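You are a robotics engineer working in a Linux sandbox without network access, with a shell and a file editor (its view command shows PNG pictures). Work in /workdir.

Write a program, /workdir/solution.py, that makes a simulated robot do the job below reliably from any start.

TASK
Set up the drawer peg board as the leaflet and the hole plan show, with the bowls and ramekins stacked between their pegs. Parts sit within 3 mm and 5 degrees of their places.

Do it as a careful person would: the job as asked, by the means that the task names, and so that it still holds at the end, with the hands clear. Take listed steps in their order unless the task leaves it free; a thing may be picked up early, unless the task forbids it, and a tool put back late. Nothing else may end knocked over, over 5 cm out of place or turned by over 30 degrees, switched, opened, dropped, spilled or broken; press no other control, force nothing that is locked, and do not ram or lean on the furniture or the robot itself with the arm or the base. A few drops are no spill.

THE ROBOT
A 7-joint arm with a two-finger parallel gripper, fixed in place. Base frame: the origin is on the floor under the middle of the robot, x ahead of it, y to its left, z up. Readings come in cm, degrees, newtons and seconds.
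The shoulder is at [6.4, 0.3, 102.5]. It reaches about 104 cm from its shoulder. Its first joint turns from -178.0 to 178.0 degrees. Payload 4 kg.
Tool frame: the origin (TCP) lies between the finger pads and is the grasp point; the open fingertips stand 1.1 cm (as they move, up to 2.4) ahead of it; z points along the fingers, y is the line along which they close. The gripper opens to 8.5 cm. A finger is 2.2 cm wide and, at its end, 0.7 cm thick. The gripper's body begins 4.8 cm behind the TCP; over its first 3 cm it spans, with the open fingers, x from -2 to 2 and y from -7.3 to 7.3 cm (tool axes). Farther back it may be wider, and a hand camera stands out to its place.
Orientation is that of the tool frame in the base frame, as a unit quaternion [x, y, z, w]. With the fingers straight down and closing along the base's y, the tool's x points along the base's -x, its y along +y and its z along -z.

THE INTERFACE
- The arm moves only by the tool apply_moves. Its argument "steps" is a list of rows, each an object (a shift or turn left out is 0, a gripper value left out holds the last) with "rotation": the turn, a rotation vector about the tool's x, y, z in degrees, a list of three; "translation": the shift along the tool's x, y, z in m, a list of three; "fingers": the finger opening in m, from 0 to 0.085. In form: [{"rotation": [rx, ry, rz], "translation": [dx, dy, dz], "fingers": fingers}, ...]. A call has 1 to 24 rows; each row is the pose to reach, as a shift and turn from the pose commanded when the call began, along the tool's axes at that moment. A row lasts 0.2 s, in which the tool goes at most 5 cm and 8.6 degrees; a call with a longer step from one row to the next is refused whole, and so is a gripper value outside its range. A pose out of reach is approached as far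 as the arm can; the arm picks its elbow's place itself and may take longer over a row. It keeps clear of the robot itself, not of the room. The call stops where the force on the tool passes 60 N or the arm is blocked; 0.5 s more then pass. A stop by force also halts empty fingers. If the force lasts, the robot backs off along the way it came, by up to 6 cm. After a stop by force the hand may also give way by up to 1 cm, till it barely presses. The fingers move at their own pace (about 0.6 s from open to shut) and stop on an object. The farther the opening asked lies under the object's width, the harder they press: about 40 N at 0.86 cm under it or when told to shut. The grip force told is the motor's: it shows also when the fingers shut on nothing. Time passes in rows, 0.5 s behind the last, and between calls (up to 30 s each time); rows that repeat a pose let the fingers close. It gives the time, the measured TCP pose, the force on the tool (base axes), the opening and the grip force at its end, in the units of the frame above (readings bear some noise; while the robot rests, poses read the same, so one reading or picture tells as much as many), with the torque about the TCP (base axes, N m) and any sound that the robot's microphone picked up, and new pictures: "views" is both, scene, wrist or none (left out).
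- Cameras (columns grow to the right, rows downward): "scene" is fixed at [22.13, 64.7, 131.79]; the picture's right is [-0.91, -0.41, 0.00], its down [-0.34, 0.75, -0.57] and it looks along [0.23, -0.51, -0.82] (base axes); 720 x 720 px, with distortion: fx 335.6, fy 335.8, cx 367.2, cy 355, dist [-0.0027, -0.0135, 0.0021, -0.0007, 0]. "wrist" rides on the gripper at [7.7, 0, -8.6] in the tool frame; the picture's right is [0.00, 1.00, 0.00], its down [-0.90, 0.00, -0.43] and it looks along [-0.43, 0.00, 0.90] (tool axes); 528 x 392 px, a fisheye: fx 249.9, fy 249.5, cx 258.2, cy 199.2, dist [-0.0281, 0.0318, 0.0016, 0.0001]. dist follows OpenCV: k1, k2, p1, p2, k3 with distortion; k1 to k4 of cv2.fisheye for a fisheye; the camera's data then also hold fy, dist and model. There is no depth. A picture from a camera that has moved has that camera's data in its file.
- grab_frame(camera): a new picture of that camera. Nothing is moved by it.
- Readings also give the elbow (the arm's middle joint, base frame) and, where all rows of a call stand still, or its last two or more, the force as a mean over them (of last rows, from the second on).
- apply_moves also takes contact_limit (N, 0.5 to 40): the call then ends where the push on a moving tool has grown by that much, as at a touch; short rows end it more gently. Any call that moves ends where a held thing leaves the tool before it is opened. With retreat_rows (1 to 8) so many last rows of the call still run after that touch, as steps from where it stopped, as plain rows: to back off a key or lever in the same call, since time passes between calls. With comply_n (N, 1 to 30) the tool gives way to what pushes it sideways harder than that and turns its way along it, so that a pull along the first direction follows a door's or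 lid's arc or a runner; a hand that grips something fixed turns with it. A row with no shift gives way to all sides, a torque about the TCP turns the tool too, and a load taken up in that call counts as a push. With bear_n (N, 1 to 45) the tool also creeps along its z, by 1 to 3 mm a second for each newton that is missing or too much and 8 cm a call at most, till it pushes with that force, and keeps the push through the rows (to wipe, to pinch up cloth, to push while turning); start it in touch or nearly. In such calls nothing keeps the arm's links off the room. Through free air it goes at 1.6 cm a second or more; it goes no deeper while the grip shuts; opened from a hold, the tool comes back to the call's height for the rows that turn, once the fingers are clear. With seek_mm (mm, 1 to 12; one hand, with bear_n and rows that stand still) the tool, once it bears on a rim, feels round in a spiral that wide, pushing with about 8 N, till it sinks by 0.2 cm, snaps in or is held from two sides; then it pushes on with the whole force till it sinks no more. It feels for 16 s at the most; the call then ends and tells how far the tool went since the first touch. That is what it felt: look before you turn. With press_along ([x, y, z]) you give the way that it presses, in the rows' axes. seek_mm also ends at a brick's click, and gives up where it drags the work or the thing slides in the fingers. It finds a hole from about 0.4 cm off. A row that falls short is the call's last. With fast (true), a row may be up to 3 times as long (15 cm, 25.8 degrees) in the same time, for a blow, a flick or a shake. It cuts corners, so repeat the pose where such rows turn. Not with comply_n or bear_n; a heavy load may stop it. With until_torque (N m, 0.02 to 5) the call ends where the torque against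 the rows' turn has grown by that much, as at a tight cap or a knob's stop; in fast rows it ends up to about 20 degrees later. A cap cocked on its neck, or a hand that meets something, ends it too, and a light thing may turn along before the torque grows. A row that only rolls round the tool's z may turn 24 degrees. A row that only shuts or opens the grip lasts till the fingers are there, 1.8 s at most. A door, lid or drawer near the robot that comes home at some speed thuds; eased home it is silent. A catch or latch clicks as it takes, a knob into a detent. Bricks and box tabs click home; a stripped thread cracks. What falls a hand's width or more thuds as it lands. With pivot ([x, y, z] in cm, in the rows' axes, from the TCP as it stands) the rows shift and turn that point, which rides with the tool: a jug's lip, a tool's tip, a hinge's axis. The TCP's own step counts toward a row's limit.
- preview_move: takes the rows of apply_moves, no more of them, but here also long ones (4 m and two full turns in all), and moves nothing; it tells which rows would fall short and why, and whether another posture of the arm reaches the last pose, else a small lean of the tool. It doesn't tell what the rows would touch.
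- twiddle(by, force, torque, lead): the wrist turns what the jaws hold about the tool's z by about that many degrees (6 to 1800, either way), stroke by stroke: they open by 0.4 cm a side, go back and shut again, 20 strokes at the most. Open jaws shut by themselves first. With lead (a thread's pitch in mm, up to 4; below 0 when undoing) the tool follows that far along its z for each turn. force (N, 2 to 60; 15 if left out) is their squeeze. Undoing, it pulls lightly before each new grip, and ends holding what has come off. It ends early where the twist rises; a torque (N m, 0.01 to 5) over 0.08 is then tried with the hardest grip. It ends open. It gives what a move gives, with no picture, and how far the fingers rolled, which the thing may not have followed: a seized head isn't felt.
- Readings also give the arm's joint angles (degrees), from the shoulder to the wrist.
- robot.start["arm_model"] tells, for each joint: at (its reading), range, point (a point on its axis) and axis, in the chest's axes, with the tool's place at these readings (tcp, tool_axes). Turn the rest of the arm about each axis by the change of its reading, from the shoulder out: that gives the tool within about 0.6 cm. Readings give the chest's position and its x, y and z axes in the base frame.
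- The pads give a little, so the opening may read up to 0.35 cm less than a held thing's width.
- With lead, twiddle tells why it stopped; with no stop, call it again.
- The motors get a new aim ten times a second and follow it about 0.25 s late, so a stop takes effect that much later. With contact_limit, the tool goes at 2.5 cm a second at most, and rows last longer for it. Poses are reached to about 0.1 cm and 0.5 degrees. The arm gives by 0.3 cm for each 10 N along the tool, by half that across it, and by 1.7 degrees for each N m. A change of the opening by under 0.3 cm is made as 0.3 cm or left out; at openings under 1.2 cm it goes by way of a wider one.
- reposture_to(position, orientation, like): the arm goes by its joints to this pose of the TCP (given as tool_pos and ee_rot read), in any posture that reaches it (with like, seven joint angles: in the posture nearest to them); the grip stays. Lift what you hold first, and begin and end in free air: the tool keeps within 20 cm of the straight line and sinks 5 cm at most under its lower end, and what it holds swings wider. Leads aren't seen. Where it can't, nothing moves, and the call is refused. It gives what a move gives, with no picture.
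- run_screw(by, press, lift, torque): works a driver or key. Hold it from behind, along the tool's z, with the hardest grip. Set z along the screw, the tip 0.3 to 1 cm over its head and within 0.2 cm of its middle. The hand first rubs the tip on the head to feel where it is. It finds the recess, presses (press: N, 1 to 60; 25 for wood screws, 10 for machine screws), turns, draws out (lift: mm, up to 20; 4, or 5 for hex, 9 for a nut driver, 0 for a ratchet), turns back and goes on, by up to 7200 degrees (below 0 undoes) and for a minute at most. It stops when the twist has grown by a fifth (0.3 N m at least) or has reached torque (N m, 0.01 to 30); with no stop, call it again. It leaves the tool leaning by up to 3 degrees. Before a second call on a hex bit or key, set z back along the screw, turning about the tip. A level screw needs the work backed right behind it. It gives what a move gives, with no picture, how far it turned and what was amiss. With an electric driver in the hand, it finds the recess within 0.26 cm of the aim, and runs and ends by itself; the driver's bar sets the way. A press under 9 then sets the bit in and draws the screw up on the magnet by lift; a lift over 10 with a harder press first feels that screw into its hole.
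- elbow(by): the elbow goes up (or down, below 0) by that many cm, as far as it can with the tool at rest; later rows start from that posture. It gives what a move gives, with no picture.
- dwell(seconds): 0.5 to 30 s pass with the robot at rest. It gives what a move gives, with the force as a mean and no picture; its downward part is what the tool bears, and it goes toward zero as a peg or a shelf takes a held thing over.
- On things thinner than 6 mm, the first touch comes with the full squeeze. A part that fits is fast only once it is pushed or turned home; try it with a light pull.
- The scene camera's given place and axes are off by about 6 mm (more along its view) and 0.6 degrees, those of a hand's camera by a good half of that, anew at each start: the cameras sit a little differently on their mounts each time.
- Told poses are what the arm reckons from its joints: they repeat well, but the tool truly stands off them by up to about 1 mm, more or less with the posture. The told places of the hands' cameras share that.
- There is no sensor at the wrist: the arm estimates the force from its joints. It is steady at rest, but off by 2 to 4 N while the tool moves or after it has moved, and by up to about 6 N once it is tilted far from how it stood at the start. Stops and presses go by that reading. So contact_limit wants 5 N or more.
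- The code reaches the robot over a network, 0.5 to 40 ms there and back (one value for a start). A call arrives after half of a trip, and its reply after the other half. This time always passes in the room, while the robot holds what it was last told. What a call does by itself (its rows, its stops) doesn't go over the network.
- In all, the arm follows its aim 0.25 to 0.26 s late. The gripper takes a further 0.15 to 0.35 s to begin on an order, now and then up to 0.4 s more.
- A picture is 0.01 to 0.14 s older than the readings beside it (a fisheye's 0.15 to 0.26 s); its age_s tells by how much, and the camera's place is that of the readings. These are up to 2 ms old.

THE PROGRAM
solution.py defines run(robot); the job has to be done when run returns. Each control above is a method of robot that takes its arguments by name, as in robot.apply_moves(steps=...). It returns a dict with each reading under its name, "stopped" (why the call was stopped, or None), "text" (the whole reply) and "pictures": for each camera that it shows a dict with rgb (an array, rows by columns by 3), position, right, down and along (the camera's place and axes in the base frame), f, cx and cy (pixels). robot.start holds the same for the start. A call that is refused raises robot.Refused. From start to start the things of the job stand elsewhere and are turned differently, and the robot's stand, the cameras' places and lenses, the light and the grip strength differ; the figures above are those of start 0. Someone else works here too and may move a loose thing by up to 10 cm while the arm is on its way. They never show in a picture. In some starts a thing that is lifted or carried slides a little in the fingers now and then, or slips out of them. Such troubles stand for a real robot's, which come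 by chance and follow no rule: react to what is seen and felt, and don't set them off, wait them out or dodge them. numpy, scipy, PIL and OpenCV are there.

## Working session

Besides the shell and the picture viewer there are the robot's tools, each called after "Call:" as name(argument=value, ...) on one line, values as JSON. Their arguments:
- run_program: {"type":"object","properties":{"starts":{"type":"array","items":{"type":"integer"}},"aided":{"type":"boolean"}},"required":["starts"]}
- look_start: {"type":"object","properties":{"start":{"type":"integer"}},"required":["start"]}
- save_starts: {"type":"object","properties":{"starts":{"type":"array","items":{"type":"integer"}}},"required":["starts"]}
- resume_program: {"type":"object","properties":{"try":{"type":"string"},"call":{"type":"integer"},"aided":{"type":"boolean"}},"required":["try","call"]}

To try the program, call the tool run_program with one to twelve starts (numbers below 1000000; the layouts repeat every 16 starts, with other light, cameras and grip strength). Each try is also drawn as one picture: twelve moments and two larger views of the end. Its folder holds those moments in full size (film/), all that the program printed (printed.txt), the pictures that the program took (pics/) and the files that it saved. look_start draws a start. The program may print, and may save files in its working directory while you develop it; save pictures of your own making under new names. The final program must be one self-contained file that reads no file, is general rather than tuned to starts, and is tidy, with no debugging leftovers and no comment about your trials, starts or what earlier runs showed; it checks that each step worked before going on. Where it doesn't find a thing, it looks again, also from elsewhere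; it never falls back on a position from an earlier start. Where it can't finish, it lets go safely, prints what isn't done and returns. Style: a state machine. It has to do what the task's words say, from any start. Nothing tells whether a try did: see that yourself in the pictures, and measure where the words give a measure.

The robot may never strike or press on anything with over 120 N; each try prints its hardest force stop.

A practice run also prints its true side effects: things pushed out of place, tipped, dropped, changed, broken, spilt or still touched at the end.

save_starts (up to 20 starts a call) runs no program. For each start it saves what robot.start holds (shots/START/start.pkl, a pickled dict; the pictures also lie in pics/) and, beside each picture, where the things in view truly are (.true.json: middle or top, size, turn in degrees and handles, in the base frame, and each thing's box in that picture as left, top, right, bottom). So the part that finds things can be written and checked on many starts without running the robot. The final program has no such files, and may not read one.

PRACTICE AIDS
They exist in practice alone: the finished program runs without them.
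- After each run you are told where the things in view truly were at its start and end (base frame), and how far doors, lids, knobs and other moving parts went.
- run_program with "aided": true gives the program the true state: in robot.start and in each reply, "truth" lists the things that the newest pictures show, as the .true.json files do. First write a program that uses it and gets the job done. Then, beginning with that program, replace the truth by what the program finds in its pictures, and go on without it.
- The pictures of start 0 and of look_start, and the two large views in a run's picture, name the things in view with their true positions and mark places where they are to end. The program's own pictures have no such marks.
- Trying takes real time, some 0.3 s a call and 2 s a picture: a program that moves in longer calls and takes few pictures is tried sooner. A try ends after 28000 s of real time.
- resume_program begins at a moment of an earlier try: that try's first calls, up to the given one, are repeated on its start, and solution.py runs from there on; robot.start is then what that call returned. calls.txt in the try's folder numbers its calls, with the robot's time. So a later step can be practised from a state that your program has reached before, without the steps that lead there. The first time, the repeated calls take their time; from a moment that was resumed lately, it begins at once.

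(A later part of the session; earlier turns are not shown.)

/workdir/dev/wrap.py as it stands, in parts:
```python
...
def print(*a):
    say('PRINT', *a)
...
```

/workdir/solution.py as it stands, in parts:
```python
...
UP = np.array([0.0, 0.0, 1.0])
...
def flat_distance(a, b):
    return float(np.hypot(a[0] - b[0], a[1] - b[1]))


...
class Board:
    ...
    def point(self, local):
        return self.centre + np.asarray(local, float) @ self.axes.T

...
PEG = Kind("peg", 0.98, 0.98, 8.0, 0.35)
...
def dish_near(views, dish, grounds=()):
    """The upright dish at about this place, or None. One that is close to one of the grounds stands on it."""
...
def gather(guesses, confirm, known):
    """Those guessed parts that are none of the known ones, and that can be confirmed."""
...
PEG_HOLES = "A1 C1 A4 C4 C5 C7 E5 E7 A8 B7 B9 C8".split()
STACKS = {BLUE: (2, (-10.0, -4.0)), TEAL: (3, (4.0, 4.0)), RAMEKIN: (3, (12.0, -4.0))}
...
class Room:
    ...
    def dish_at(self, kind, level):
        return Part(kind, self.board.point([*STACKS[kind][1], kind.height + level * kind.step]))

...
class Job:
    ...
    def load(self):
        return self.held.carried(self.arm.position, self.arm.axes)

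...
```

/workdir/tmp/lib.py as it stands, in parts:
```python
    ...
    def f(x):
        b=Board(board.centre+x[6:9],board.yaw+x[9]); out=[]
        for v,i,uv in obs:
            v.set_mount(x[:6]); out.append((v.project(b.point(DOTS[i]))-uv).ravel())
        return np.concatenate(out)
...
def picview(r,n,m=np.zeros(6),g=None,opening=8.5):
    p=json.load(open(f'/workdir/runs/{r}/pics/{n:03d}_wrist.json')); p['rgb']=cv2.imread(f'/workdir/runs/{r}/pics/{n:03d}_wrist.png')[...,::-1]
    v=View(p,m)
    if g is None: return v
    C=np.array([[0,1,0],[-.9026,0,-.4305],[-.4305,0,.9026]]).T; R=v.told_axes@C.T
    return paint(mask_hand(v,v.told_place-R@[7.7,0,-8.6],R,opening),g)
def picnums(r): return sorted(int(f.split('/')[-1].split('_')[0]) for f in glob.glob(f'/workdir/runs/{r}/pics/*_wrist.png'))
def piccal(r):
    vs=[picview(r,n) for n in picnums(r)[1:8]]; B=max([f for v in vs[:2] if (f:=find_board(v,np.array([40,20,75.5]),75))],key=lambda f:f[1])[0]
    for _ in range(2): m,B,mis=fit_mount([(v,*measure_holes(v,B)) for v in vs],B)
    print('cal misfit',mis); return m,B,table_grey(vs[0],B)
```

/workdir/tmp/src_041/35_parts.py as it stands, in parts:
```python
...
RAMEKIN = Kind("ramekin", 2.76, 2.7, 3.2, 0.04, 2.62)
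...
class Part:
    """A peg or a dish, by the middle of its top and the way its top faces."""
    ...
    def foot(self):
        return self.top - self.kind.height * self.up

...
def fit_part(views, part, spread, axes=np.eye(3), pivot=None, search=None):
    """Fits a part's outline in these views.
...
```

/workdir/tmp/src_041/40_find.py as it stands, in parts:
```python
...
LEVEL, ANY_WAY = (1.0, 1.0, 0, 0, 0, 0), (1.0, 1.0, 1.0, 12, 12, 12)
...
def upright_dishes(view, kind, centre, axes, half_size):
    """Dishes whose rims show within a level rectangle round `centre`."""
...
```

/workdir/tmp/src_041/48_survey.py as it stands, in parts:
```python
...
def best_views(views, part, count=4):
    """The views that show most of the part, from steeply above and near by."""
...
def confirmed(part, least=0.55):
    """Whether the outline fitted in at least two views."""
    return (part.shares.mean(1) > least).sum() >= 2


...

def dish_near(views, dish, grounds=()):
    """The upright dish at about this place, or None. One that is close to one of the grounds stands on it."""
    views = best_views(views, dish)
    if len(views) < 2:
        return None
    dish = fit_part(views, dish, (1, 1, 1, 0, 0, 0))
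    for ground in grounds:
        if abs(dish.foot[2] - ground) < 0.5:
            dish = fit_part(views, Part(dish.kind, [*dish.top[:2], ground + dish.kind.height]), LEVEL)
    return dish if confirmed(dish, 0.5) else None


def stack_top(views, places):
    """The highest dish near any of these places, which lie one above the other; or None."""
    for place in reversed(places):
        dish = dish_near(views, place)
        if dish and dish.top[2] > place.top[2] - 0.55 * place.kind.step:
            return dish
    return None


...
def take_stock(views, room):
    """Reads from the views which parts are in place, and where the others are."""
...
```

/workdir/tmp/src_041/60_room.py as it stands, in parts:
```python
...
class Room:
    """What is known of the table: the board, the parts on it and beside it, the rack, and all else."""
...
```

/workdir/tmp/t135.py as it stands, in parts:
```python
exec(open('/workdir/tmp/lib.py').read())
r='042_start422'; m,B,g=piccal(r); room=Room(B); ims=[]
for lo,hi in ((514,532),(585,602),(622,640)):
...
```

View /workdir/tmp/z.png

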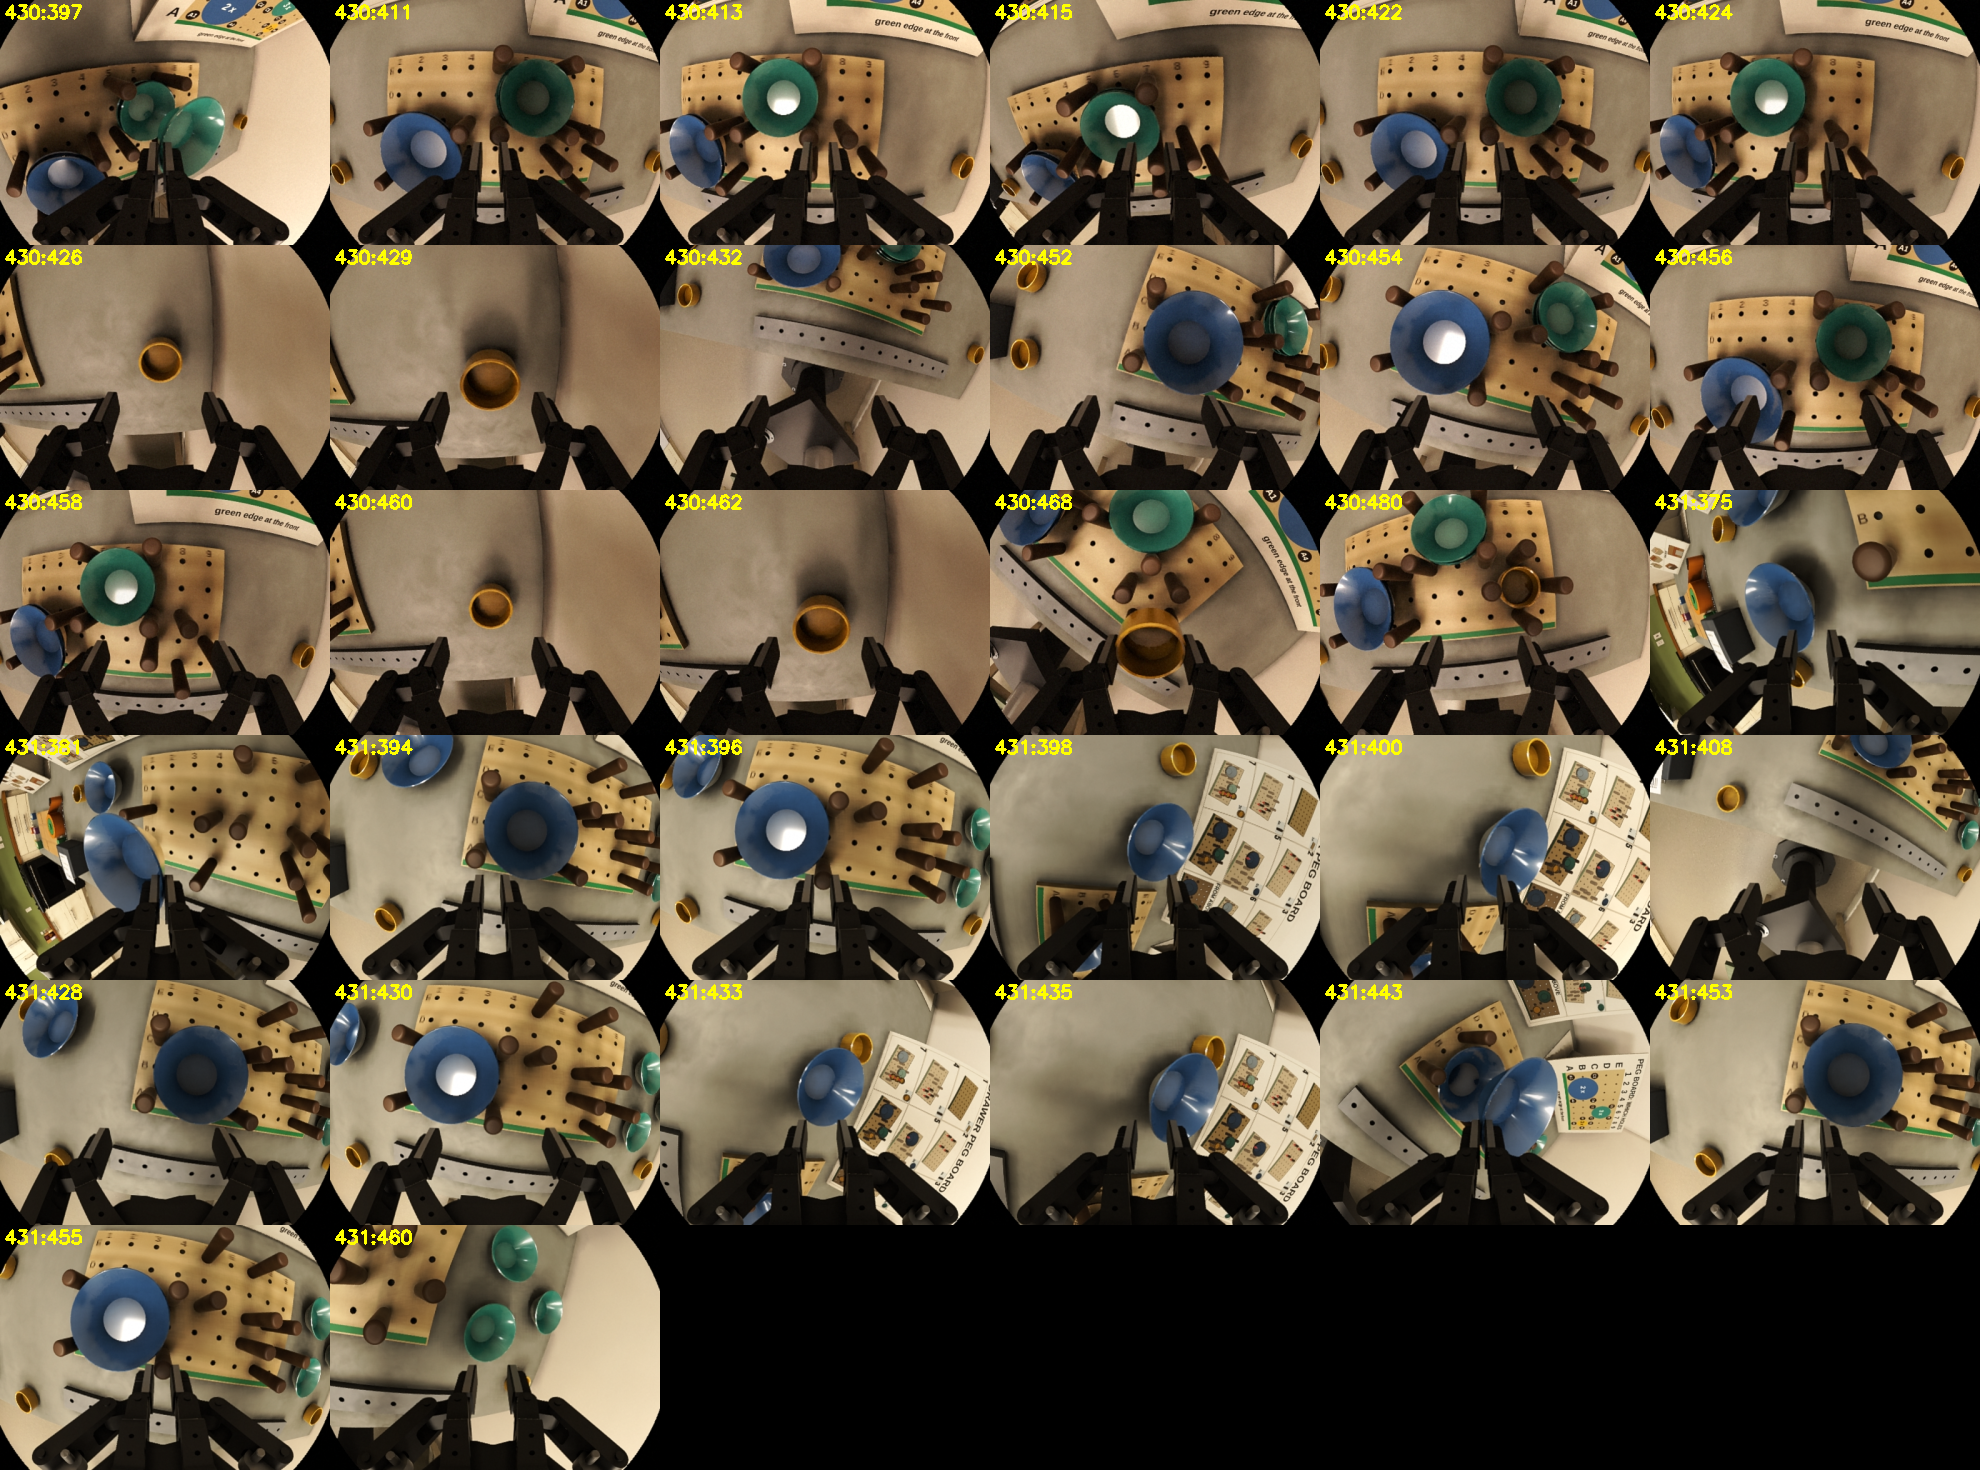

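```bash
cd /workdir && cat > tmp/t136.py <<'E'
exec(open('/workdir/tmp/lib.py').read())
r='042_start430'; m,B,g=piccal(r); room=Room(B); print('table',room.table)
for n in (426,429,460,462):
    v=picview(r,n,m,g); print(n,v.told_place,v.told_axes[:,2])
v=picview(r,462,m,g); d=[d for d in upright_dishes(v,RAMEKIN,v.told_place*[1,1,0]+[0,0,room.table+3.2],B.axes,(12,12))]; print([(x.top,x.share) for x in d]); top=max(d,key=lambda x:x.share).top
def show(r,m,g,lo,hi,top,room):
    ns=[n for n in picnums(r) if lo<=n<=hi]; views=[picview(r,n,m,g) for n in ns]
    gs=[(n,x) for n,v in zip(ns,views) for x in upright_dishes(v,RAMEKIN,np.array([*top[:2],B.centre[2]+RAMEKIN.height-1.2]),B.axes,(6,6)) if x.share>.4]
    x=max(gs,key=lambda e:e[1].share)[1]; bv=best_views(views,x); f=fit_part(bv,x,(1,1,1,0,0,0))
    print(lo,[ns[[v is w for w in views].index(True)] for v in bv],'guess',x.top,'fit',f.top,'foot-table',f.foot[2]-room.table,f.shares.ravel())
    s=fit_part(bv,Part(RAMEKIN,[*f.top[:2],room.table+RAMEKIN.height]),LEVEL); print('   snapped',s.top,s.shares.ravel())
show(r,m,g,13,39,top,room); show(r,m,g,432,449,top,room)
r='042_start422'; m,B,g=piccal(r); room=Room(B)
v=picview(r,656,m,g); d=[d for d in upright_dishes(v,RAMEKIN,v.told_place*[1,1,0]+[0,0,room.table+3.2],B.axes,(12,12))]; top=max(d,key=lambda x:x.share).top; print(top)
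show(r,m,g,585,602,top,room); show(r,m,g,622,640,top,room)
E
python3 tmp/t136.py; sed -n '385,400p' runs/042_start430/calls.txt | awk '{printf "%s:%.1f%s ",$1,$2-p,substr($4,1,1); p=$2}'
```

```text
cal misfit 0.20449317201474743
table 73.99265276039122
426 [71.45 13.81 95.17] [-0.33 -0.27 -0.9 ]
429 [71.27 13.63 89.09] [-0.33 -0.27 -0.9 ]
460 [71.55 13.93 95.13] [-0.33 -0.27 -0.9 ]
462 [71.46 13.88 89.77] [-0.33 -0.27 -0.9 ]
[(array([65.53,  9.05, 77.19]), 1.0)]
13 [36, 33, 35, 31] guess [65.03  9.23 77.49] fit [65.5   8.97 76.51] foot-table -0.6795815175713358 [0.7  0.69 0.78 0.77]
   snapped [65.42  9.17 77.19] [0.64 0.7  0.79 0.69]
432 [447, 446, 444, 443] guess [65.56  9.1  77.49] fit [65.58  9.11 77.21] foot-table 0.012735313172569818 [0.91 0.92 0.89 0.84]
   snapped [65.59  9.11 77.19] [0.91 0.92 0.89 0.86]
cal misfit 0.2252783057051943
[ 56.12 -31.71  77.21]
585 [597, 596, 599, 600] guess [ 55.74 -31.15  77.51] fit [ 56.06 -31.68  76.53] foot-table -0.6798316144423495 [0.71 0.78 0.72 0.74]
   snapped [ 56.05 -31.63  77.21] [0.82 0.7  0.81 0.66]
622 [635, 633, 637, 638] guess [ 55.74 -31.58  77.51] fit [ 56.02 -31.65  76.86] foot-table -0.3536326936002041 [0.8  0.81 0.77 0.83]
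   snapped [ 55.9  -31.6   77.21] [0.82 0.78 0.9  0.9 ]
385:673.2a 386:0.1p 387:2.9a 388:2.0a 389:0.3p 390:2.1a 391:2.0a 392:0.3p 393:2.9a 394:2.0a 395:0.3p 396:2.9a 397:2.0a 398:0.2p 399:2.1a 400:2.0a 
```

```bash
cd /workdir && nproc && sed -n 1061,1110p solution.py && cat > tmp/t137.py <<'E'
# first surveys: height error of loose dishes; all surveys: shares of the stack levels
exec(open('/workdir/tmp/lib.py').read())
import sys,io,contextlib
from multiprocessing import Pool
def groups(r):
    z=[(n,json.load(open(f'/workdir/runs/{r}/pics/{n:03d}_wrist.json'))['position'][2]) for n in picnums(r)]
    G=[]
    for n in [n for n,h in z if h>103.5 and n>12]:
        if G and n-G[-1][-1]<=4: G[-1].append(n)
        else: G.append([n])
    return [g for g in G if len(g)>=10]
def work(r):
    with contextlib.redirect_stdout(io.StringIO()): m,B,g=piccal(r)
    room=Room(B); out=[]
    for ns in groups(r):
        views=[picview(r,n,m,g) for n in ns[-12:]]
        line=f"{r} {ns[0]}:"
        for kind,(count,_) in STACKS.items():
            line+=f"\n     {kind.name:8s}"
            for l in range(count):
                pl=room.dish_at(kind,l); d=fit_part(best_views(views,pl),pl,(1,1,1,0,0,0))
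                line+=f" | L{l} dz {d.top[2]-pl.top[2]:5.2f} off {flat_distance(d.top,pl.top):4.2f} 2nd {np.sort(d.shares.ravel())[-2]:.2f}"
            rims=B.point([0,-5,0])+(kind.height-1.2)*UP
            gs=[d for v in views for d in upright_dishes(v,kind,rims,B.axes,(54,34)) if d.share>.4]
            ds=gather(gs,lambda d:dish_near(views,d),[room.dish_at(k,0) for k in STACKS])
            line+='  loose '+' '.join(f"{d.foot[2]-room.table:5.2f}" for d in ds)
        out.append(line)
    return '\n'.join(out)
if __name__=='__main__':
    with Pool(4) as p:
        for t in p.imap(work,sys.argv[1:]): print(t,flush=True)
E
time python3 tmp/t137.py $(ls runs | grep -E '^04[012]_') > tmp/t137.txt; cat tmp/t137.txt | cut -c1-190
```

```text
2
class Room:
    """What is known of the table: the board, the parts on it and beside it, the rack, and all else."""

    def __init__(self, board):
        self.board = board
        self.seated = set()
        self.stacked = dict.fromkeys(STACKS, 0)
        self.loose = []
        self.rack = self.clutter = self.ground = self.airspace = self.backdrop = None
        self.raster = plane_points(board.point([0, -3, 0.25]), np.eye(3), (58, 58), 3)
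        self.rack_holes, self.phantoms = [], []

    @property
    def table(self):
        return self.board.centre[2] - BOARD_THICKNESS

    def plate(self):
        return Slab(self.board.point([0, -0.25, 0]), self.board.axes, (18.5, 10.75))

    def slabs(self):
        return [self.plate()] + ([self.rack] if self.rack else [])

    def on_board(self, part):
        return self.plate().beside(part.middle) < 0

    def peg_at(self, hole):
        return Part(PEG, self.board.hole(hole) + PEG.height * UP)

    def dish_at(self, kind, level):
        return Part(kind, self.board.point([*STACKS[kind][1], kind.height + level * kind.step]))

    def parts(self):
        return ([self.peg_at(hole) for hole in self.seated] + self.loose
                + [self.dish_at(kind, level) for kind, count in self.stacked.items() for level in range(count)])

    def ceiling(self):
        """The height above which the way is free."""
        return max([self.board.centre[2] + PEG.height] + [part.surface()[:, 2].max() for part in self.parts()])

    def missing(self):
        """What is still to do, in the leaflet's order: the kind, and its hole or its level in the stack."""
        return ([(PEG, hole) for hole in PEG_HOLES if hole not in self.seated]
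                + [(kind, level) for kind, (count, _) in STACKS.items() for level in range(self.stacked[kind], count)])

    def place_of(self, kind, slot):
        return self.peg_at(slot) if kind is PEG else self.dish_at(kind, slot)

    def lost_pegs(self):
        return len(PEG_HOLES) - sum(part.kind is PEG for part in self.parts())

040_start401 13:
     blue bowl | L0 dz  0.00 off 0.00 2nd 0.00 | L1 dz  0.00 off 0.00 2nd 0.00  loose  0.11 -0.01
     teal bowl | L0 dz  0.00 off 0.00 2nd 0.00 | L1 dz  0.00 off 0.00 2nd 0.00 | L2 dz  0.00 off 0.00 2nd 0.00  loose  0.07 -0.03  0.04
     ramekin  | L0 dz  0.00 off 0.00 2nd 0.00 | L1 dz  0.18 off 0.86 2nd 0.00 | L2 dz  0.00 off 0.00 2nd 0.00  loose  0.00 -0.06 -0.30
040_start401 152:
     blue bowl | L0 dz  0.00 off 0.00 2nd 0.00 | L1 dz  0.00 off 0.00 2nd 0.00  loose  0.04  0.03
     teal bowl | L0 dz  0.00 off 0.00 2nd 0.00 | L1 dz  0.00 off 0.00 2nd 0.00 | L2 dz  0.00 off 0.00 2nd 0.00  loose -0.02 -0.01 -0.00
     ramekin  | L0 dz -0.19 off 0.84 2nd 0.01 | L1 dz  0.06 off 0.03 2nd 0.01 | L2 dz  0.03 off 0.25 2nd 0.01  loose -0.04 -0.51 -0.14
040_start401 498:
     blue bowl | L0 dz  1.03 off 0.03 2nd 0.98 | L1 dz -0.07 off 0.02 2nd 0.98  loose 
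     teal bowl | L0 dz  1.97 off 0.15 2nd 0.77 | L1 dz  0.90 off 0.15 2nd 0.78 | L2 dz -0.17 off 0.14 2nd 0.78  loose 
     ramekin  | L0 dz  0.77 off 0.38 2nd 0.09 | L1 dz  2.64 off 0.04 2nd 0.76 | L2 dz  0.12 off 0.04 2nd 0.82  loose 
040_start402 13:
     blue bowl | L0 dz  0.00 off 0.00 2nd 0.00 | L1 dz  0.00 off 0.00 2nd 0.00  loose  0.05 -0.02
     teal bowl | L0 dz  0.00 off 0.00 2nd 0.00 | L1 dz  0.00 off 0.00 2nd 0.00 | L2 dz  0.00 off 0.00 2nd 0.00  loose  0.21  0.11  0.08
     ramekin  | L0 dz -0.55 off 0.53 2nd 0.00 | L1 dz  0.07 off 1.44 2nd 0.01 | L2 dz  0.06 off 0.31 2nd 0.00  loose -0.05  0.15 -0.26
040_start402 514:
     blue bowl | L0 dz  1.09 off 0.02 2nd 1.00 | L1 dz -0.01 off 0.02 2nd 1.00  loose 
     teal bowl | L0 dz  2.20 off 0.07 2nd 1.00 | L1 dz  1.13 off 0.07 2nd 1.00 | L2 dz  0.06 off 0.07 2nd 1.00  loose 
     ramekin  | L0 dz  0.16 off 0.08 2nd 0.66 | L1 dz -2.46 off 0.08 2nd 0.66 | L2 dz -3.79 off 0.08 2nd 0.35  loose  0.09 -0.30
040_start402 592:
     blue bowl | L0 dz  1.10 off 0.03 2nd 1.00 | L1 dz -0.00 off 0.03 2nd 1.00  loose 
     teal bowl | L0 dz  2.18 off 0.07 2nd 0.97 | L1 dz  1.11 off 0.07 2nd 0.97 | L2 dz  0.04 off 0.07 2nd 0.97  loose 
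     ramekin  | L0 dz  0.52 off 0.88 2nd 0.08 | L1 dz  2.37 off 0.11 2nd 0.57 | L2 dz -0.02 off 0.09 2nd 0.79  loose 
040_start403 13:
     blue bowl | L0 dz  0.00 off 0.00 2nd 0.00 | L1 dz  0.00 off 0.00 2nd 0.00  loose  0.21  0.18
     teal bowl | L0 dz  0.00 off 0.00 2nd 0.00 | L1 dz  0.00 off 0.00 2nd 0.00 | L2 dz  0.00 off 0.00 2nd 0.00  loose  0.18  0.09  0.05
     ramekin  | L0 dz -0.15 off 1.23 2nd 0.02 | L1 dz  0.36 off 0.81 2nd 0.02 | L2 dz -0.23 off 0.30 2nd 0.02  loose -0.14 -0.24  0.07
040_start403 504:
     blue bowl | L0 dz  1.16 off 0.07 2nd 0.98 | L1 dz  0.05 off 0.07 2nd 0.98  loose 
     teal bowl | L0 dz  2.20 off 0.05 2nd 1.00 | L1 dz  1.13 off 0.04 2nd 1.00 | L2 dz  0.06 off 0.05 2nd 1.00  loose 
     ramekin  | L0 dz  5.11 off 0.06 2nd 0.73 | L1 dz  2.59 off 0.08 2nd 0.92 | L2 dz -0.03 off 0.08 2nd 0.91  loose 
040_start404 13:
     blue bowl | L0 dz  0.00 off 0.00 2nd 0.00 | L1 dz  0.00 off 0.00 2nd 0.00  loose  0.15  0.07
     teal bowl | L0 dz  0.00 off 0.00 2nd 0.00 | L1 dz  0.00 off 0.00 2nd 0.00 | L2 dz  0.00 off 0.00 2nd 0.00  loose  0.22  0.11  0.10
     ramekin  | L0 dz  0.05 off 0.80 2nd 0.00 | L1 dz  0.01 off 0.87 2nd 0.00 | L2 dz  0.26 off 0.81 2nd 0.01  loose -0.33 -0.13 -0.48
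040_start404 493:
     blue bowl | L0 dz  1.10 off 0.16 2nd 1.00 | L1 dz  0.00 off 0.16 2nd 1.00  loose 
     teal bowl | L0 dz  2.22 off 0.05 2nd 1.00 | L1 dz  1.15 off 0.05 2nd 1.00 | L2 dz  0.08 off 0.05 2nd 1.00  loose 
     ramekin  | L0 dz  3.56 off 0.18 2nd 0.19 | L1 dz  2.44 off 0.03 2nd 0.87 | L2 dz -0.21 off 0.03 2nd 0.87  loose 
040_start411 13:
     blue bowl | L0 dz  0.00 off 0.00 2nd 0.00 | L1 dz  0.00 off 0.00 2nd 0.00  loose  0.06 -0.07
     teal bowl | L0 dz  0.00 off 0.00 2nd 0.00 | L1 dz  0.00 off 0.00 2nd 0.00 | L2 dz  0.00 off 0.00 2nd 0.00  loose  0.14  0.26  0.08
     ramekin  | L0 dz -0.01 off 0.86 2nd 0.00 | L1 dz  0.00 off 0.00 2nd 0.00 | L2 dz  0.15 off 0.57 2nd 0.00  loose -0.16 -0.22  0.01
040_start411 523:
     blue bowl | L0 dz  1.12 off 0.03 2nd 1.00 | L1 dz  0.02 off 0.03 2nd 1.00  loose 
     teal bowl | L0 dz  2.21 off 0.12 2nd 1.00 | L1 dz  1.14 off 0.12 2nd 1.00 | L2 dz  0.07 off 0.12 2nd 1.00  loose 
     ramekin  | L0 dz  2.06 off 0.34 2nd 0.13 | L1 dz  2.55 off 0.09 2nd 0.80 | L2 dz -0.07 off 0.09 2nd 0.79  loose 
041_start402 13:
     blue bowl | L0 dz  0.00 off 0.00 2nd 0.00 | L1 dz  0.00 off 0.00 2nd 0.00  loose  0.05 -0.04
     teal bowl | L0 dz  0.00 off 0.00 2nd 0.00 | L1 dz  0.00 off 0.00 2nd 0.00 | L2 dz  0.00 off 0.00 2nd 0.00  loose  0.18  0.08  0.07
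     ramekin  | L0 dz -2.17 off 1.10 2nd 0.04 | L1 dz -0.12 off 1.15 2nd 0.00 | L2 dz  0.04 off 0.34 2nd 0.00  loose -0.05  0.11 -0.27
041_start402 96:
     blue bowl | L0 dz  0.00 off 0.00 2nd 0.00 | L1 dz  0.00 off 0.00 2nd 0.00  loose  0.03 -0.07
     teal bowl | L0 dz  0.00 off 0.00 2nd 0.00 | L1 dz  0.00 off 0.00 2nd 0.00 | L2 dz  0.00 off 0.00 2nd 0.00  loose  0.03  0.14  0.05
     ramekin  | L0 dz  0.71 off 0.93 2nd 0.05 | L1 dz  0.67 off 0.93 2nd 0.03 | L2 dz -1.70 off 0.13 2nd 0.02  loose -0.08 -0.06 -0.18
041_start402 424:
     blue bowl | L0 dz  1.11 off 0.10 2nd 0.99 | L1 dz  0.01 off 0.10 2nd 0.99  loose 
     teal bowl | L0 dz -0.03 off 0.05 2nd 0.97 | L1 dz -1.10 off 0.05 2nd 0.97 | L2 dz -2.17 off 0.05 2nd 0.97  loose  0.07  0.06
     ramekin  | L0 dz  0.71 off 0.90 2nd 0.01 | L1 dz  0.26 off 0.66 2nd 0.03 | L2 dz  0.14 off 0.80 2nd 0.00  loose -0.16  0.04 -0.09
041_start402 561:
     blue bowl | L0 dz  1.08 off 0.10 2nd 1.00 | L1 dz -0.02 off 0.10 2nd 1.00  loose 
     teal bowl | L0 dz  2.18 off 0.01 2nd 0.98 | L1 dz  1.11 off 0.01 2nd 0.98 | L2 dz  0.04 off 0.01 2nd 0.98  loose 
     ramekin  | L0 dz -0.19 off 0.11 2nd 0.74 | L1 dz -2.36 off 0.07 2nd 0.39 | L2 dz  0.83 off 0.36 2nd 0.10  loose -0.27 -0.09
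041_start402 640:
     blue bowl | L0 dz  1.09 off 0.10 2nd 1.00 | L1 dz -0.01 off 0.10 2nd 1.00  loose 
     teal bowl | L0 dz  2.17 off 0.02 2nd 0.96 | L1 dz  1.10 off 0.02 2nd 0.96 | L2 dz  0.03 off 0.02 2nd 0.96  loose 
     ramekin  | L0 dz  2.82 off 0.63 2nd 0.14 | L1 dz  2.45 off 0.09 2nd 0.71 | L2 dz -0.10 off 0.08 2nd 0.83  loose 
041_start421 13:
     blue bowl | L0 dz  0.00 off 0.00 2nd 0.00 | L1 dz  0.00 off 0.00 2nd 0.00  loose  0.10  0.00
     teal bowl | L0 dz  0.00 off 0.00 2nd 0.00 | L1 dz  0.00 off 0.00 2nd 0.00 | L2 dz  0.00 off 0.00 2nd 0.00  loose  0.14 -0.02 -0.00
     ramekin  | L0 dz  0.23 off 0.85 2nd 0.01 | L1 dz -0.09 off 0.43 2nd 0.00 | L2 dz -0.03 off 0.66 2nd 0.00  loose -0.11  0.01  0.02
041_start421 513:
     blue bowl | L0 dz  1.11 off 0.14 2nd 1.00 | L1 dz  0.01 off 0.14 2nd 1.00  loose 
     teal bowl | L0 dz  2.19 off 0.08 2nd 1.00 | L1 dz  1.12 off 0.08 2nd 1.00 | L2 dz  0.05 off 0.07 2nd 1.00  loose 
     ramekin  | L0 dz  2.75 off 0.38 2nd 0.23 | L1 dz  2.67 off 0.11 2nd 0.72 | L2 dz  0.05 off 0.11 2nd 0.72  loose 
041_start425 14:
     blue bowl | L0 dz  0.00 off 0.00 2nd 0.00 | L1 dz  0.00 off 0.00 2nd 0.00  loose  0.14 -0.01
     teal bowl | L0 dz  0.00 off 0.00 2nd 0.00 | L1 dz  0.00 off 0.00 2nd 0.00 | L2 dz  0.00 off 0.00 2nd 0.00  loose  0.21  0.03 -0.05
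     ramekin  | L0 dz  0.47 off 1.45 2nd 0.01 | L1 dz  0.00 off 0.00 2nd 0.00 | L2 dz -0.43 off 0.82 2nd 0.01  loose -0.19 -0.21 -0.45
041_start425 490:
     blue bowl | L0 dz  1.13 off 0.14 2nd 1.00 | L1 dz  0.02 off 0.13 2nd 1.00  loose 
     teal bowl | L0 dz  2.19 off 0.06 2nd 1.00 | L1 dz  1.12 off 0.06 2nd 1.00 | L2 dz  0.05 off 0.06 2nd 1.00  loose 
     ramekin  | L0 dz  1.78 off 0.28 2nd 0.07 | L1 dz  2.50 off 0.15 2nd 0.69 | L2 dz -0.13 off 0.15 2nd 0.69  loose 
041_start426 13:
     blue bowl | L0 dz  0.00 off 0.00 2nd 0.00 | L1 dz  0.00 off 0.00 2nd 0.00  loose  0.10  0.02
     teal bowl | L0 dz  0.00 off 0.00 2nd 0.00 | L1 dz  0.00 off 0.00 2nd 0.00 | L2 dz  0.00 off 0.00 2nd 0.00  loose  0.20  0.09  0.10
     ramekin  | L0 dz -0.18 off 0.87 2nd 0.05 | L1 dz  0.37 off 0.76 2nd 0.01 | L2 dz -0.52 off 1.00 2nd 0.01  loose -0.14 -0.37 -0.12
041_start426 529:
     blue bowl | L0 dz  1.10 off 0.09 2nd 1.00 | L1 dz  0.00 off 0.09 2nd 1.00  loose 
     teal bowl | L0 dz  2.16 off 0.09 2nd 1.00 | L1 dz  1.10 off 0.09 2nd 1.00 | L2 dz  0.03 off 0.09 2nd 1.00  loose 
     ramekin  | L0 dz  0.93 off 0.28 2nd 0.10 | L1 dz  2.76 off 0.06 2nd 0.71 | L2 dz  0.12 off 0.06 2nd 0.72  loose 
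041_start429 13:
     blue bowl | L0 dz  0.00 off 0.00 2nd 0.00 | L1 dz  0.00 off 0.00 2nd 0.00  loose  0.07 -0.04
     teal bowl | L0 dz  0.00 off 0.00 2nd 0.00 | L1 dz  0.00 off 0.00 2nd 0.00 | L2 dz  0.00 off 0.00 2nd 0.00  loose  0.20  0.05  0.05
     ramekin  | L0 dz -0.70 off 0.71 2nd 0.01 | L1 dz -0.01 off 1.29 2nd 0.02 | L2 dz  0.08 off 0.41 2nd 0.00  loose -0.27 -0.05 -0.02
041_start429 550:
     blue bowl | L0 dz  1.11 off 0.06 2nd 1.00 | L1 dz  0.00 off 0.06 2nd 1.00  loose 
     teal bowl | L0 dz  2.21 off 0.05 2nd 0.98 | L1 dz  1.14 off 0.05 2nd 0.98 | L2 dz  0.07 off 0.05 2nd 0.98  loose 
     ramekin  | L0 dz  3.55 off 0.15 2nd 0.25 | L1 dz  2.69 off 0.04 2nd 0.82 | L2 dz  0.08 off 0.03 2nd 0.79  loose 
042_start416 13:
     blue bowl | L0 dz  0.00 off 0.00 2nd 0.00 | L1 dz  0.00 off 0.00 2nd 0.00  loose -0.04  0.07
     teal bowl | L0 dz  0.00 off 0.00 2nd 0.00 | L1 dz  0.00 off 0.00 2nd 0.00 | L2 dz  0.00 off 0.00 2nd 0.00  loose  0.09 -0.05 -0.08
     ramekin  | L0 dz  0.00 off 0.00 2nd 0.00 | L1 dz  0.00 off 0.00 2nd 0.00 | L2 dz  0.09 off 0.64 2nd 0.00  loose -0.05 -0.18 -0.37
042_start416 154:
     blue bowl | L0 dz  0.00 off 0.00 2nd 0.00 | L1 dz  0.00 off 0.00 2nd 0.00  loose -0.05  0.00
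     teal bowl | L0 dz  0.00 off 0.00 2nd 0.00 | L1 dz  0.00 off 0.00 2nd 0.00 | L2 dz  0.00 off 0.00 2nd 0.00  loose  0.08 -0.04 -0.00
     ramekin  | L0 dz -0.24 off 0.50 2nd 0.00 | L1 dz -0.77 off 0.62 2nd 0.02 | L2 dz  0.18 off 0.27 2nd 0.01  loose -0.14 -0.20 -0.42
042_start416 621:
     blue bowl | L0 dz  1.02 off 0.07 2nd 1.00 | L1 dz -0.08 off 0.07 2nd 1.00  loose 
     teal bowl | L0 dz  2.09 off 0.01 2nd 0.87 | L1 dz  1.02 off 0.01 2nd 0.87 | L2 dz -0.05 off 0.01 2nd 0.87  loose 
     ramekin  | L0 dz  1.16 off 0.53 2nd 0.14 | L1 dz  2.53 off 0.05 2nd 0.59 | L2 dz  0.04 off 0.08 2nd 0.68  loose 
042_start422 14:
     blue bowl | L0 dz  0.00 off 0.00 2nd 0.00 | L1 dz  0.00 off 0.00 2nd 0.00  loose  0.14 -0.03
     teal bowl | L0 dz  0.00 off 0.00 2nd 0.00 | L1 dz  0.00 off 0.00 2nd 0.00 | L2 dz  0.00 off 0.00 2nd 0.00  loose  0.11 -0.03  0.06
     ramekin  | L0 dz -0.22 off 0.86 2nd 0.02 | L1 dz  0.32 off 0.62 2nd 0.01 | L2 dz -0.46 off 0.52 2nd 0.00  loose -0.29 -0.03 -0.21
042_start422 248:
     blue bowl | L0 dz  0.00 off 0.00 2nd 0.00 | L1 dz  0.00 off 0.00 2nd 0.00  loose  0.10  0.03
     teal bowl | L0 dz  0.00 off 0.00 2nd 0.00 | L1 dz  0.00 off 0.00 2nd 0.00 | L2 dz  0.00 off 0.00 2nd 0.00  loose  0.06 -0.01 -0.02
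     ramekin  | L0 dz  1.67 off 0.71 2nd 0.04 | L1 dz -0.98 off 0.68 2nd 0.06 | L2 dz  0.31 off 0.96 2nd 0.02  loose -0.16 -0.23 -0.55
042_start422 514:
     blue bowl | L0 dz  1.07 off 0.08 2nd 1.00 | L1 dz -0.04 off 0.08 2nd 1.00  loose 
     teal bowl | L0 dz  2.12 off 0.05 2nd 0.95 | L1 dz  1.05 off 0.05 2nd 0.95 | L2 dz -0.02 off 0.05 2nd 0.95  loose 
     ramekin  | L0 dz -0.04 off 0.20 2nd 0.43 | L1 dz -2.27 off 0.05 2nd 0.49 | L2 dz -0.34 off 0.86 2nd 0.10  loose -0.09 -0.15
042_start422 585:
     blue bowl | L0 dz  1.08 off 0.08 2nd 1.00 | L1 dz -0.02 off 0.08 2nd 1.00  loose 
     teal bowl | L0 dz  2.15 off 0.09 2nd 1.00 | L1 dz  1.08 off 0.09 2nd 1.00 | L2 dz  0.01 off 0.09 2nd 1.00  loose 
     ramekin  | L0 dz -0.16 off 0.17 2nd 0.59 | L1 dz -2.32 off 0.10 2nd 0.61 | L2 dz -4.32 off 0.23 2nd 0.26  loose -0.33 -0.70
042_start422 622:
     blue bowl | L0 dz  1.13 off 0.09 2nd 1.00 | L1 dz  0.03 off 0.09 2nd 1.00  loose 
     teal bowl | L0 dz  2.16 off 0.08 2nd 0.90 | L1 dz  1.09 off 0.08 2nd 0.91 | L2 dz  0.02 off 0.07 2nd 0.95  loose 
     ramekin  | L0 dz -0.30 off 0.07 2nd 0.54 | L1 dz -2.19 off 0.20 2nd 0.23 | L2 dz -0.65 off 1.59 2nd 0.04  loose -0.26 -0.35
042_start422 700:
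     blue bowl | L0 dz  1.12 off 0.06 2nd 1.00 | L1 dz  0.02 off 0.06 2nd 1.00  loose 
     teal bowl | L0 dz  2.18 off 0.06 2nd 1.00 | L1 dz  1.11 off 0.07 2nd 1.00 | L2 dz  0.04 off 0.07 2nd 1.00  loose 
     ramekin  | L0 dz  5.34 off 0.11 2nd 0.86 | L1 dz  2.45 off 0.13 2nd 0.80 | L2 dz -0.18 off 0.14 2nd 0.83  loose 
042_start423 13:
     blue bowl | L0 dz  0.00 off 0.00 2nd 0.00 | L1 dz  0.00 off 0.00 2nd 0.00  loose  0.11  0.01
     teal bowl | L0 dz  0.00 off 0.00 2nd 0.00 | L1 dz  0.00 off 0.00 2nd 0.00 | L2 dz  0.00 off 0.00 2nd 0.00  loose  0.19  0.09  0.04
     ramekin  | L0 dz  0.00 off 0.00 2nd 0.00 | L1 dz  0.00 off 0.00 2nd 0.00 | L2 dz  0.00 off 0.00 2nd 0.00  loose -0.32  0.06 -0.14
042_start423 495:
     blue bowl | L0 dz  1.09 off 0.09 2nd 1.00 | L1 dz  0.01 off 0.08 2nd 1.00  loose 
     teal bowl | L0 dz  2.20 off 0.03 2nd 1.00 | L1 dz  1.14 off 0.03 2nd 1.00 | L2 dz  0.07 off 0.03 2nd 1.00  loose 
     ramekin  | L0 dz  4.09 off 0.13 2nd 0.35 | L1 dz  2.48 off 0.04 2nd 0.97 | L2 dz -0.16 off 0.06 2nd 0.93  loose 
042_start430 13:
     blue bowl | L0 dz  0.00 off 0.00 2nd 0.00 | L1 dz  0.00 off 0.00 2nd 0.00  loose  0.14  0.01
     teal bowl | L0 dz  0.00 off 0.00 2nd 0.00 | L1 dz  0.00 off 0.00 2nd 0.00 | L2 dz  0.00 off 0.00 2nd 0.00  loose  0.16  0.03  0.08
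     ramekin  | L0 dz -0.20 off 0.89 2nd 0.02 | L1 dz  0.45 off 0.79 2nd 0.01 | L2 dz -0.58 off 0.90 2nd 0.02  loose -0.14 -0.68 -0.25
042_start430 432:
     blue bowl | L0 dz  1.12 off 0.08 2nd 1.00 | L1 dz  0.02 off 0.08 2nd 1.00  loose 
     teal bowl | L0 dz  2.22 off 0.05 2nd 1.00 | L1 dz  1.14 off 0.05 2nd 1.00 | L2 dz  0.08 off 0.05 2nd 1.00  loose 
     ramekin  | L0 dz  1.60 off 0.72 2nd 0.02 | L1 dz -0.54 off 1.06 2nd 0.03 | L2 dz -0.64 off 1.15 2nd 0.03  loose -0.16  0.02 -0.16
042_start430 531:
     blue bowl | L0 dz  1.10 off 0.10 2nd 1.00 | L1 dz -0.01 off 0.10 2nd 1.00  loose 
     teal bowl | L0 dz  2.20 off 0.07 2nd 0.95 | L1 dz  1.13 off 0.07 2nd 0.93 | L2 dz  0.06 off 0.07 2nd 0.93  loose 
     ramekin  | L0 dz  1.77 off 0.16 2nd 0.13 | L1 dz  2.46 off 0.23 2nd 0.69 | L2 dz  0.12 off 0.15 2nd 0.77  loose 
042_start431 13:
     blue bowl | L0 dz  0.00 off 0.00 2nd 0.00 | L1 dz  0.00 off 0.00 2nd 0.00  loose  0.14  0.10
     teal bowl | L0 dz  0.00 off 0.00 2nd 0.00 | L1 dz  0.00 off 0.00 2nd 0.00 | L2 dz  0.00 off 0.00 2nd 0.00  loose  0.14  0.06  0.02
     ramekin  | L0 dz  0.07 off 0.87 2nd 0.00 | L1 dz  0.00 off 0.00 2nd 0.00 | L2 dz -0.23 off 1.04 2nd 0.02  loose -0.28 -0.39 -0.22
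042_start431 187:
     blue bowl | L0 dz  0.00 off 0.00 2nd 0.00 | L1 dz  0.00 off 0.00 2nd 0.00  loose  0.05  0.10
     teal bowl | L0 dz  0.00 off 0.00 2nd 0.00 | L1 dz  0.00 off 0.00 2nd 0.00 | L2 dz  0.00 off 0.00 2nd 0.00  loose  0.00  0.04  0.09
     ramekin  | L0 dz  0.77 off 0.89 2nd 0.04 | L1 dz -0.65 off 0.27 2nd 0.03 | L2 dz -0.04 off 0.17 2nd 0.02  loose -0.27 -0.64 -0.30
042_start431 408:
     blue bowl | L0 dz -0.01 off 0.06 2nd 0.99 | L1 dz -1.11 off 0.06 2nd 0.99  loose  0.07
     teal bowl | L0 dz  0.00 off 0.00 2nd 0.00 | L1 dz  0.00 off 0.00 2nd 0.00 | L2 dz  0.00 off 0.00 2nd 0.00  loose  0.13  0.07  0.06
     ramekin  | L0 dz  0.01 off 1.09 2nd 0.01 | L1 dz -0.25 off 0.99 2nd 0.02 | L2 dz -0.44 off 0.87 2nd 0.09  loose -0.20 -0.42 -0.19
042_start431 613:
     blue bowl | L0 dz  1.09 off 0.07 2nd 1.00 | L1 dz -0.00 off 0.06 2nd 1.00  loose 
     teal bowl | L0 dz  2.15 off 0.07 2nd 0.97 | L1 dz  1.09 off 0.07 2nd 0.97 | L2 dz  0.02 off 0.07 2nd 0.97  loose 
     ramekin  | L0 dz  1.65 off 0.17 2nd 0.17 | L1 dz  2.33 off 0.17 2nd 0.63 | L2 dz -0.19 off 0.22 2nd 0.70  loose 
real	3m15.639s
user	6m14.060s
sys	0m4.855s
```

```bash
cd /workdir && cat final.sh && python3 - <<'E'
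p='src/48_survey.py'; s=open(p).read()
def rep(a,b):
    global s
    assert s.count(a)==1,a
    s=s.replace(a,b)
rep('''def dish_near(views, dish, grounds=()):''','''def dish_near(views, dish, grounds=(), least=0.5):''')
rep('''        if abs(dish.foot[2] - ground) < 0.5:''','''        if -1.0 < dish.foot[2] - ground < 0.5:''')
rep('''    return dish if confirmed(dish, 0.5) else None''','''    return dish if confirmed(dish, least) else None''')
rep('''    """The highest dish near any of these places, which lie one above the other; or None."""
    for place in reversed(places):
        dish = dish_near(views, place)
''','''    """The highest dish near any of these places, which lie one above the other; or None. Pegs hide much of the lowest."""
    for place in reversed(places):
        dish = dish_near(views, place, least=0.3 if place is places[0] else 0.5)
''')
open(p,'w').write(s)
E
./final.sh; diff tmp/final_041.py solution.py; cat > tmp/t138.py <<'E'
exec(open('/workdir/tmp/lib.py').read())
for r,spans in (('042_start422',((514,532),(585,602),(622,640),(700,718))),('042_start430',((15,39),(432,449))),('042_start431',((190,209),))):
    m,B,g=piccal(r)
    for lo,hi in spans:
        room=Room(B); room.seated=set(PEG_HOLES) if lo>400 else set()
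        views=[picview(r,n,m,g) for n in picnums(r) if lo<=n<=hi][-12:]
        take_stock(views,room)
        print(r,lo,len(room.seated),{k.name:n for k,n in room.stacked.items()},[(p.kind.name[:4],round(p.foot[2]-room.table,2)) for p in room.loose if p.kind is not PEG],flush=True)
E
python3 tmp/t138.py
```

```text
#!/bin/bash
cd /workdir; cat src/*.py | grep -v '# dbg$' | sed 's/ as trouble:/:/' > solution.py
python3 - <<'P'
import ast,re,collections
src=open('/workdir/solution.py').read(); t=ast.parse(src)
words=collections.Counter(re.findall(r'[A-Za-z_]\w*',src))
names=set()
for n in ast.walk(t):
    if isinstance(n,(ast.FunctionDef,ast.ClassDef)): names.add(n.name)
    elif isinstance(n,ast.Name) and isinstance(n.ctx,ast.Store): names.add(n.id)
    elif isinstance(n,ast.Attribute) and isinstance(n.ctx,ast.Store): names.add(n.attr)
    elif isinstance(n,ast.alias): names.add(n.asname or n.name)
print('once:',[n for n in names if words[n]<2 and words[n.upper()]<2])
for f in ast.walk(t):
    if isinstance(f,ast.FunctionDef):
        st={n.id for n in ast.walk(f) if isinstance(n,ast.Name) and isinstance(n.ctx,ast.Store)}|{a.arg for a in f.args.args}
        ld={n.id for n in ast.walk(f) if isinstance(n,ast.Name) and isinstance(n.ctx,ast.Load)}
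        if st-ld-{'_','self'}: print('unused in',f.name,st-ld-{'_','self'})
at=collections.Counter(n.attr for n in ast.walk(t) if isinstance(n,ast.Attribute) and isinstance(n.ctx,ast.Load))
print('attrs never read:',{n.attr for n in ast.walk(t) if isinstance(n,ast.Attribute) and isinstance(n.ctx,ast.Store) and not at[n.attr]})
print('lines',src.count('\n'),'long',sum(len(l)>130 for l in src.split('\n')),'max',max(map(len,src.split('\n'))),'dbg',re.findall(r'\bdbg\b|\bsay\(|truth',src))
P
once: []
attrs never read: set()
lines 2164 long 0 max 128 dbg []
790c790
< def dish_near(views, dish, grounds=()):
---
> def dish_near(views, dish, grounds=(), least=0.5):
797c797
<         if abs(dish.foot[2] - ground) < 0.5:
---
>         if -1.0 < dish.foot[2] - ground < 0.5:
799c799
<     return dish if confirmed(dish, 0.5) else None
---
>     return dish if confirmed(dish, least) else None
803c803
<     """The highest dish near any of these places, which lie one above the other; or None."""
---
>     """The highest dish near any of these places, which lie one above the other; or None. Pegs hide much of the lowest."""
805c805
<         dish = dish_near(views, place)
---
>         dish = dish_near(views, place, least=0.3 if place is places[0] else 0.5)
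cal misfit 0.2252783057051943
042_start422 514 12 {'blue bowl': 2, 'teal bowl': 3, 'ramekin': 1} [('rame', np.float64(0.0)), ('rame', np.float64(0.0))]
042_start422 585 12 {'blue bowl': 2, 'teal bowl': 3, 'ramekin': 1} [('rame', np.float64(0.0)), ('rame', np.float64(0.0))]
042_start422 622 12 {'blue bowl': 2, 'teal bowl': 3, 'ramekin': 1} [('rame', np.float64(0.0)), ('rame', np.float64(0.0))]
042_start422 700 12 {'blue bowl': 2, 'teal bowl': 3, 'ramekin': 3} []
cal misfit 0.20449317201474743
042_start430 15 0 {'blue bowl': 0, 'teal bowl': 0, 'ramekin': 0} [('blue', np.float64(0.0)), ('blue', np.float64(0.0)), ('teal', np.float64(0.0)), ('teal', np.float64(0.0)), ('teal', np.float64(0.0)), ('rame', np.float64(0.0)), ('rame', np.float64(0.0)), ('rame', np.float64(0.0))]
042_start430 432 12 {'blue bowl': 2, 'teal bowl': 3, 'ramekin': 0} [('rame', np.float64(0.0)), ('rame', np.float64(0.0)), ('rame', np.float64(0.0))]
cal misfit 0.20080689693964476
042_start431 190 7 {'blue bowl': 0, 'teal bowl': 0, 'ramekin': 0} [('blue', np.float64(0.0)), ('blue', np.float64(0.0)), ('teal', np.float64(0.0)), ('teal', np.float64(0.0)), ('teal', np.float64(0.0)), ('rame', np.float64(0.0)), ('rame', np.float64(0.0)), ('rame', np.float64(0.0))]
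```

```bash
cd /workdir && cp solution.py tmp/final_043.py && rm -rf tmp/src_043 && cp -r src tmp/src_043
```

```text
(no output)
```

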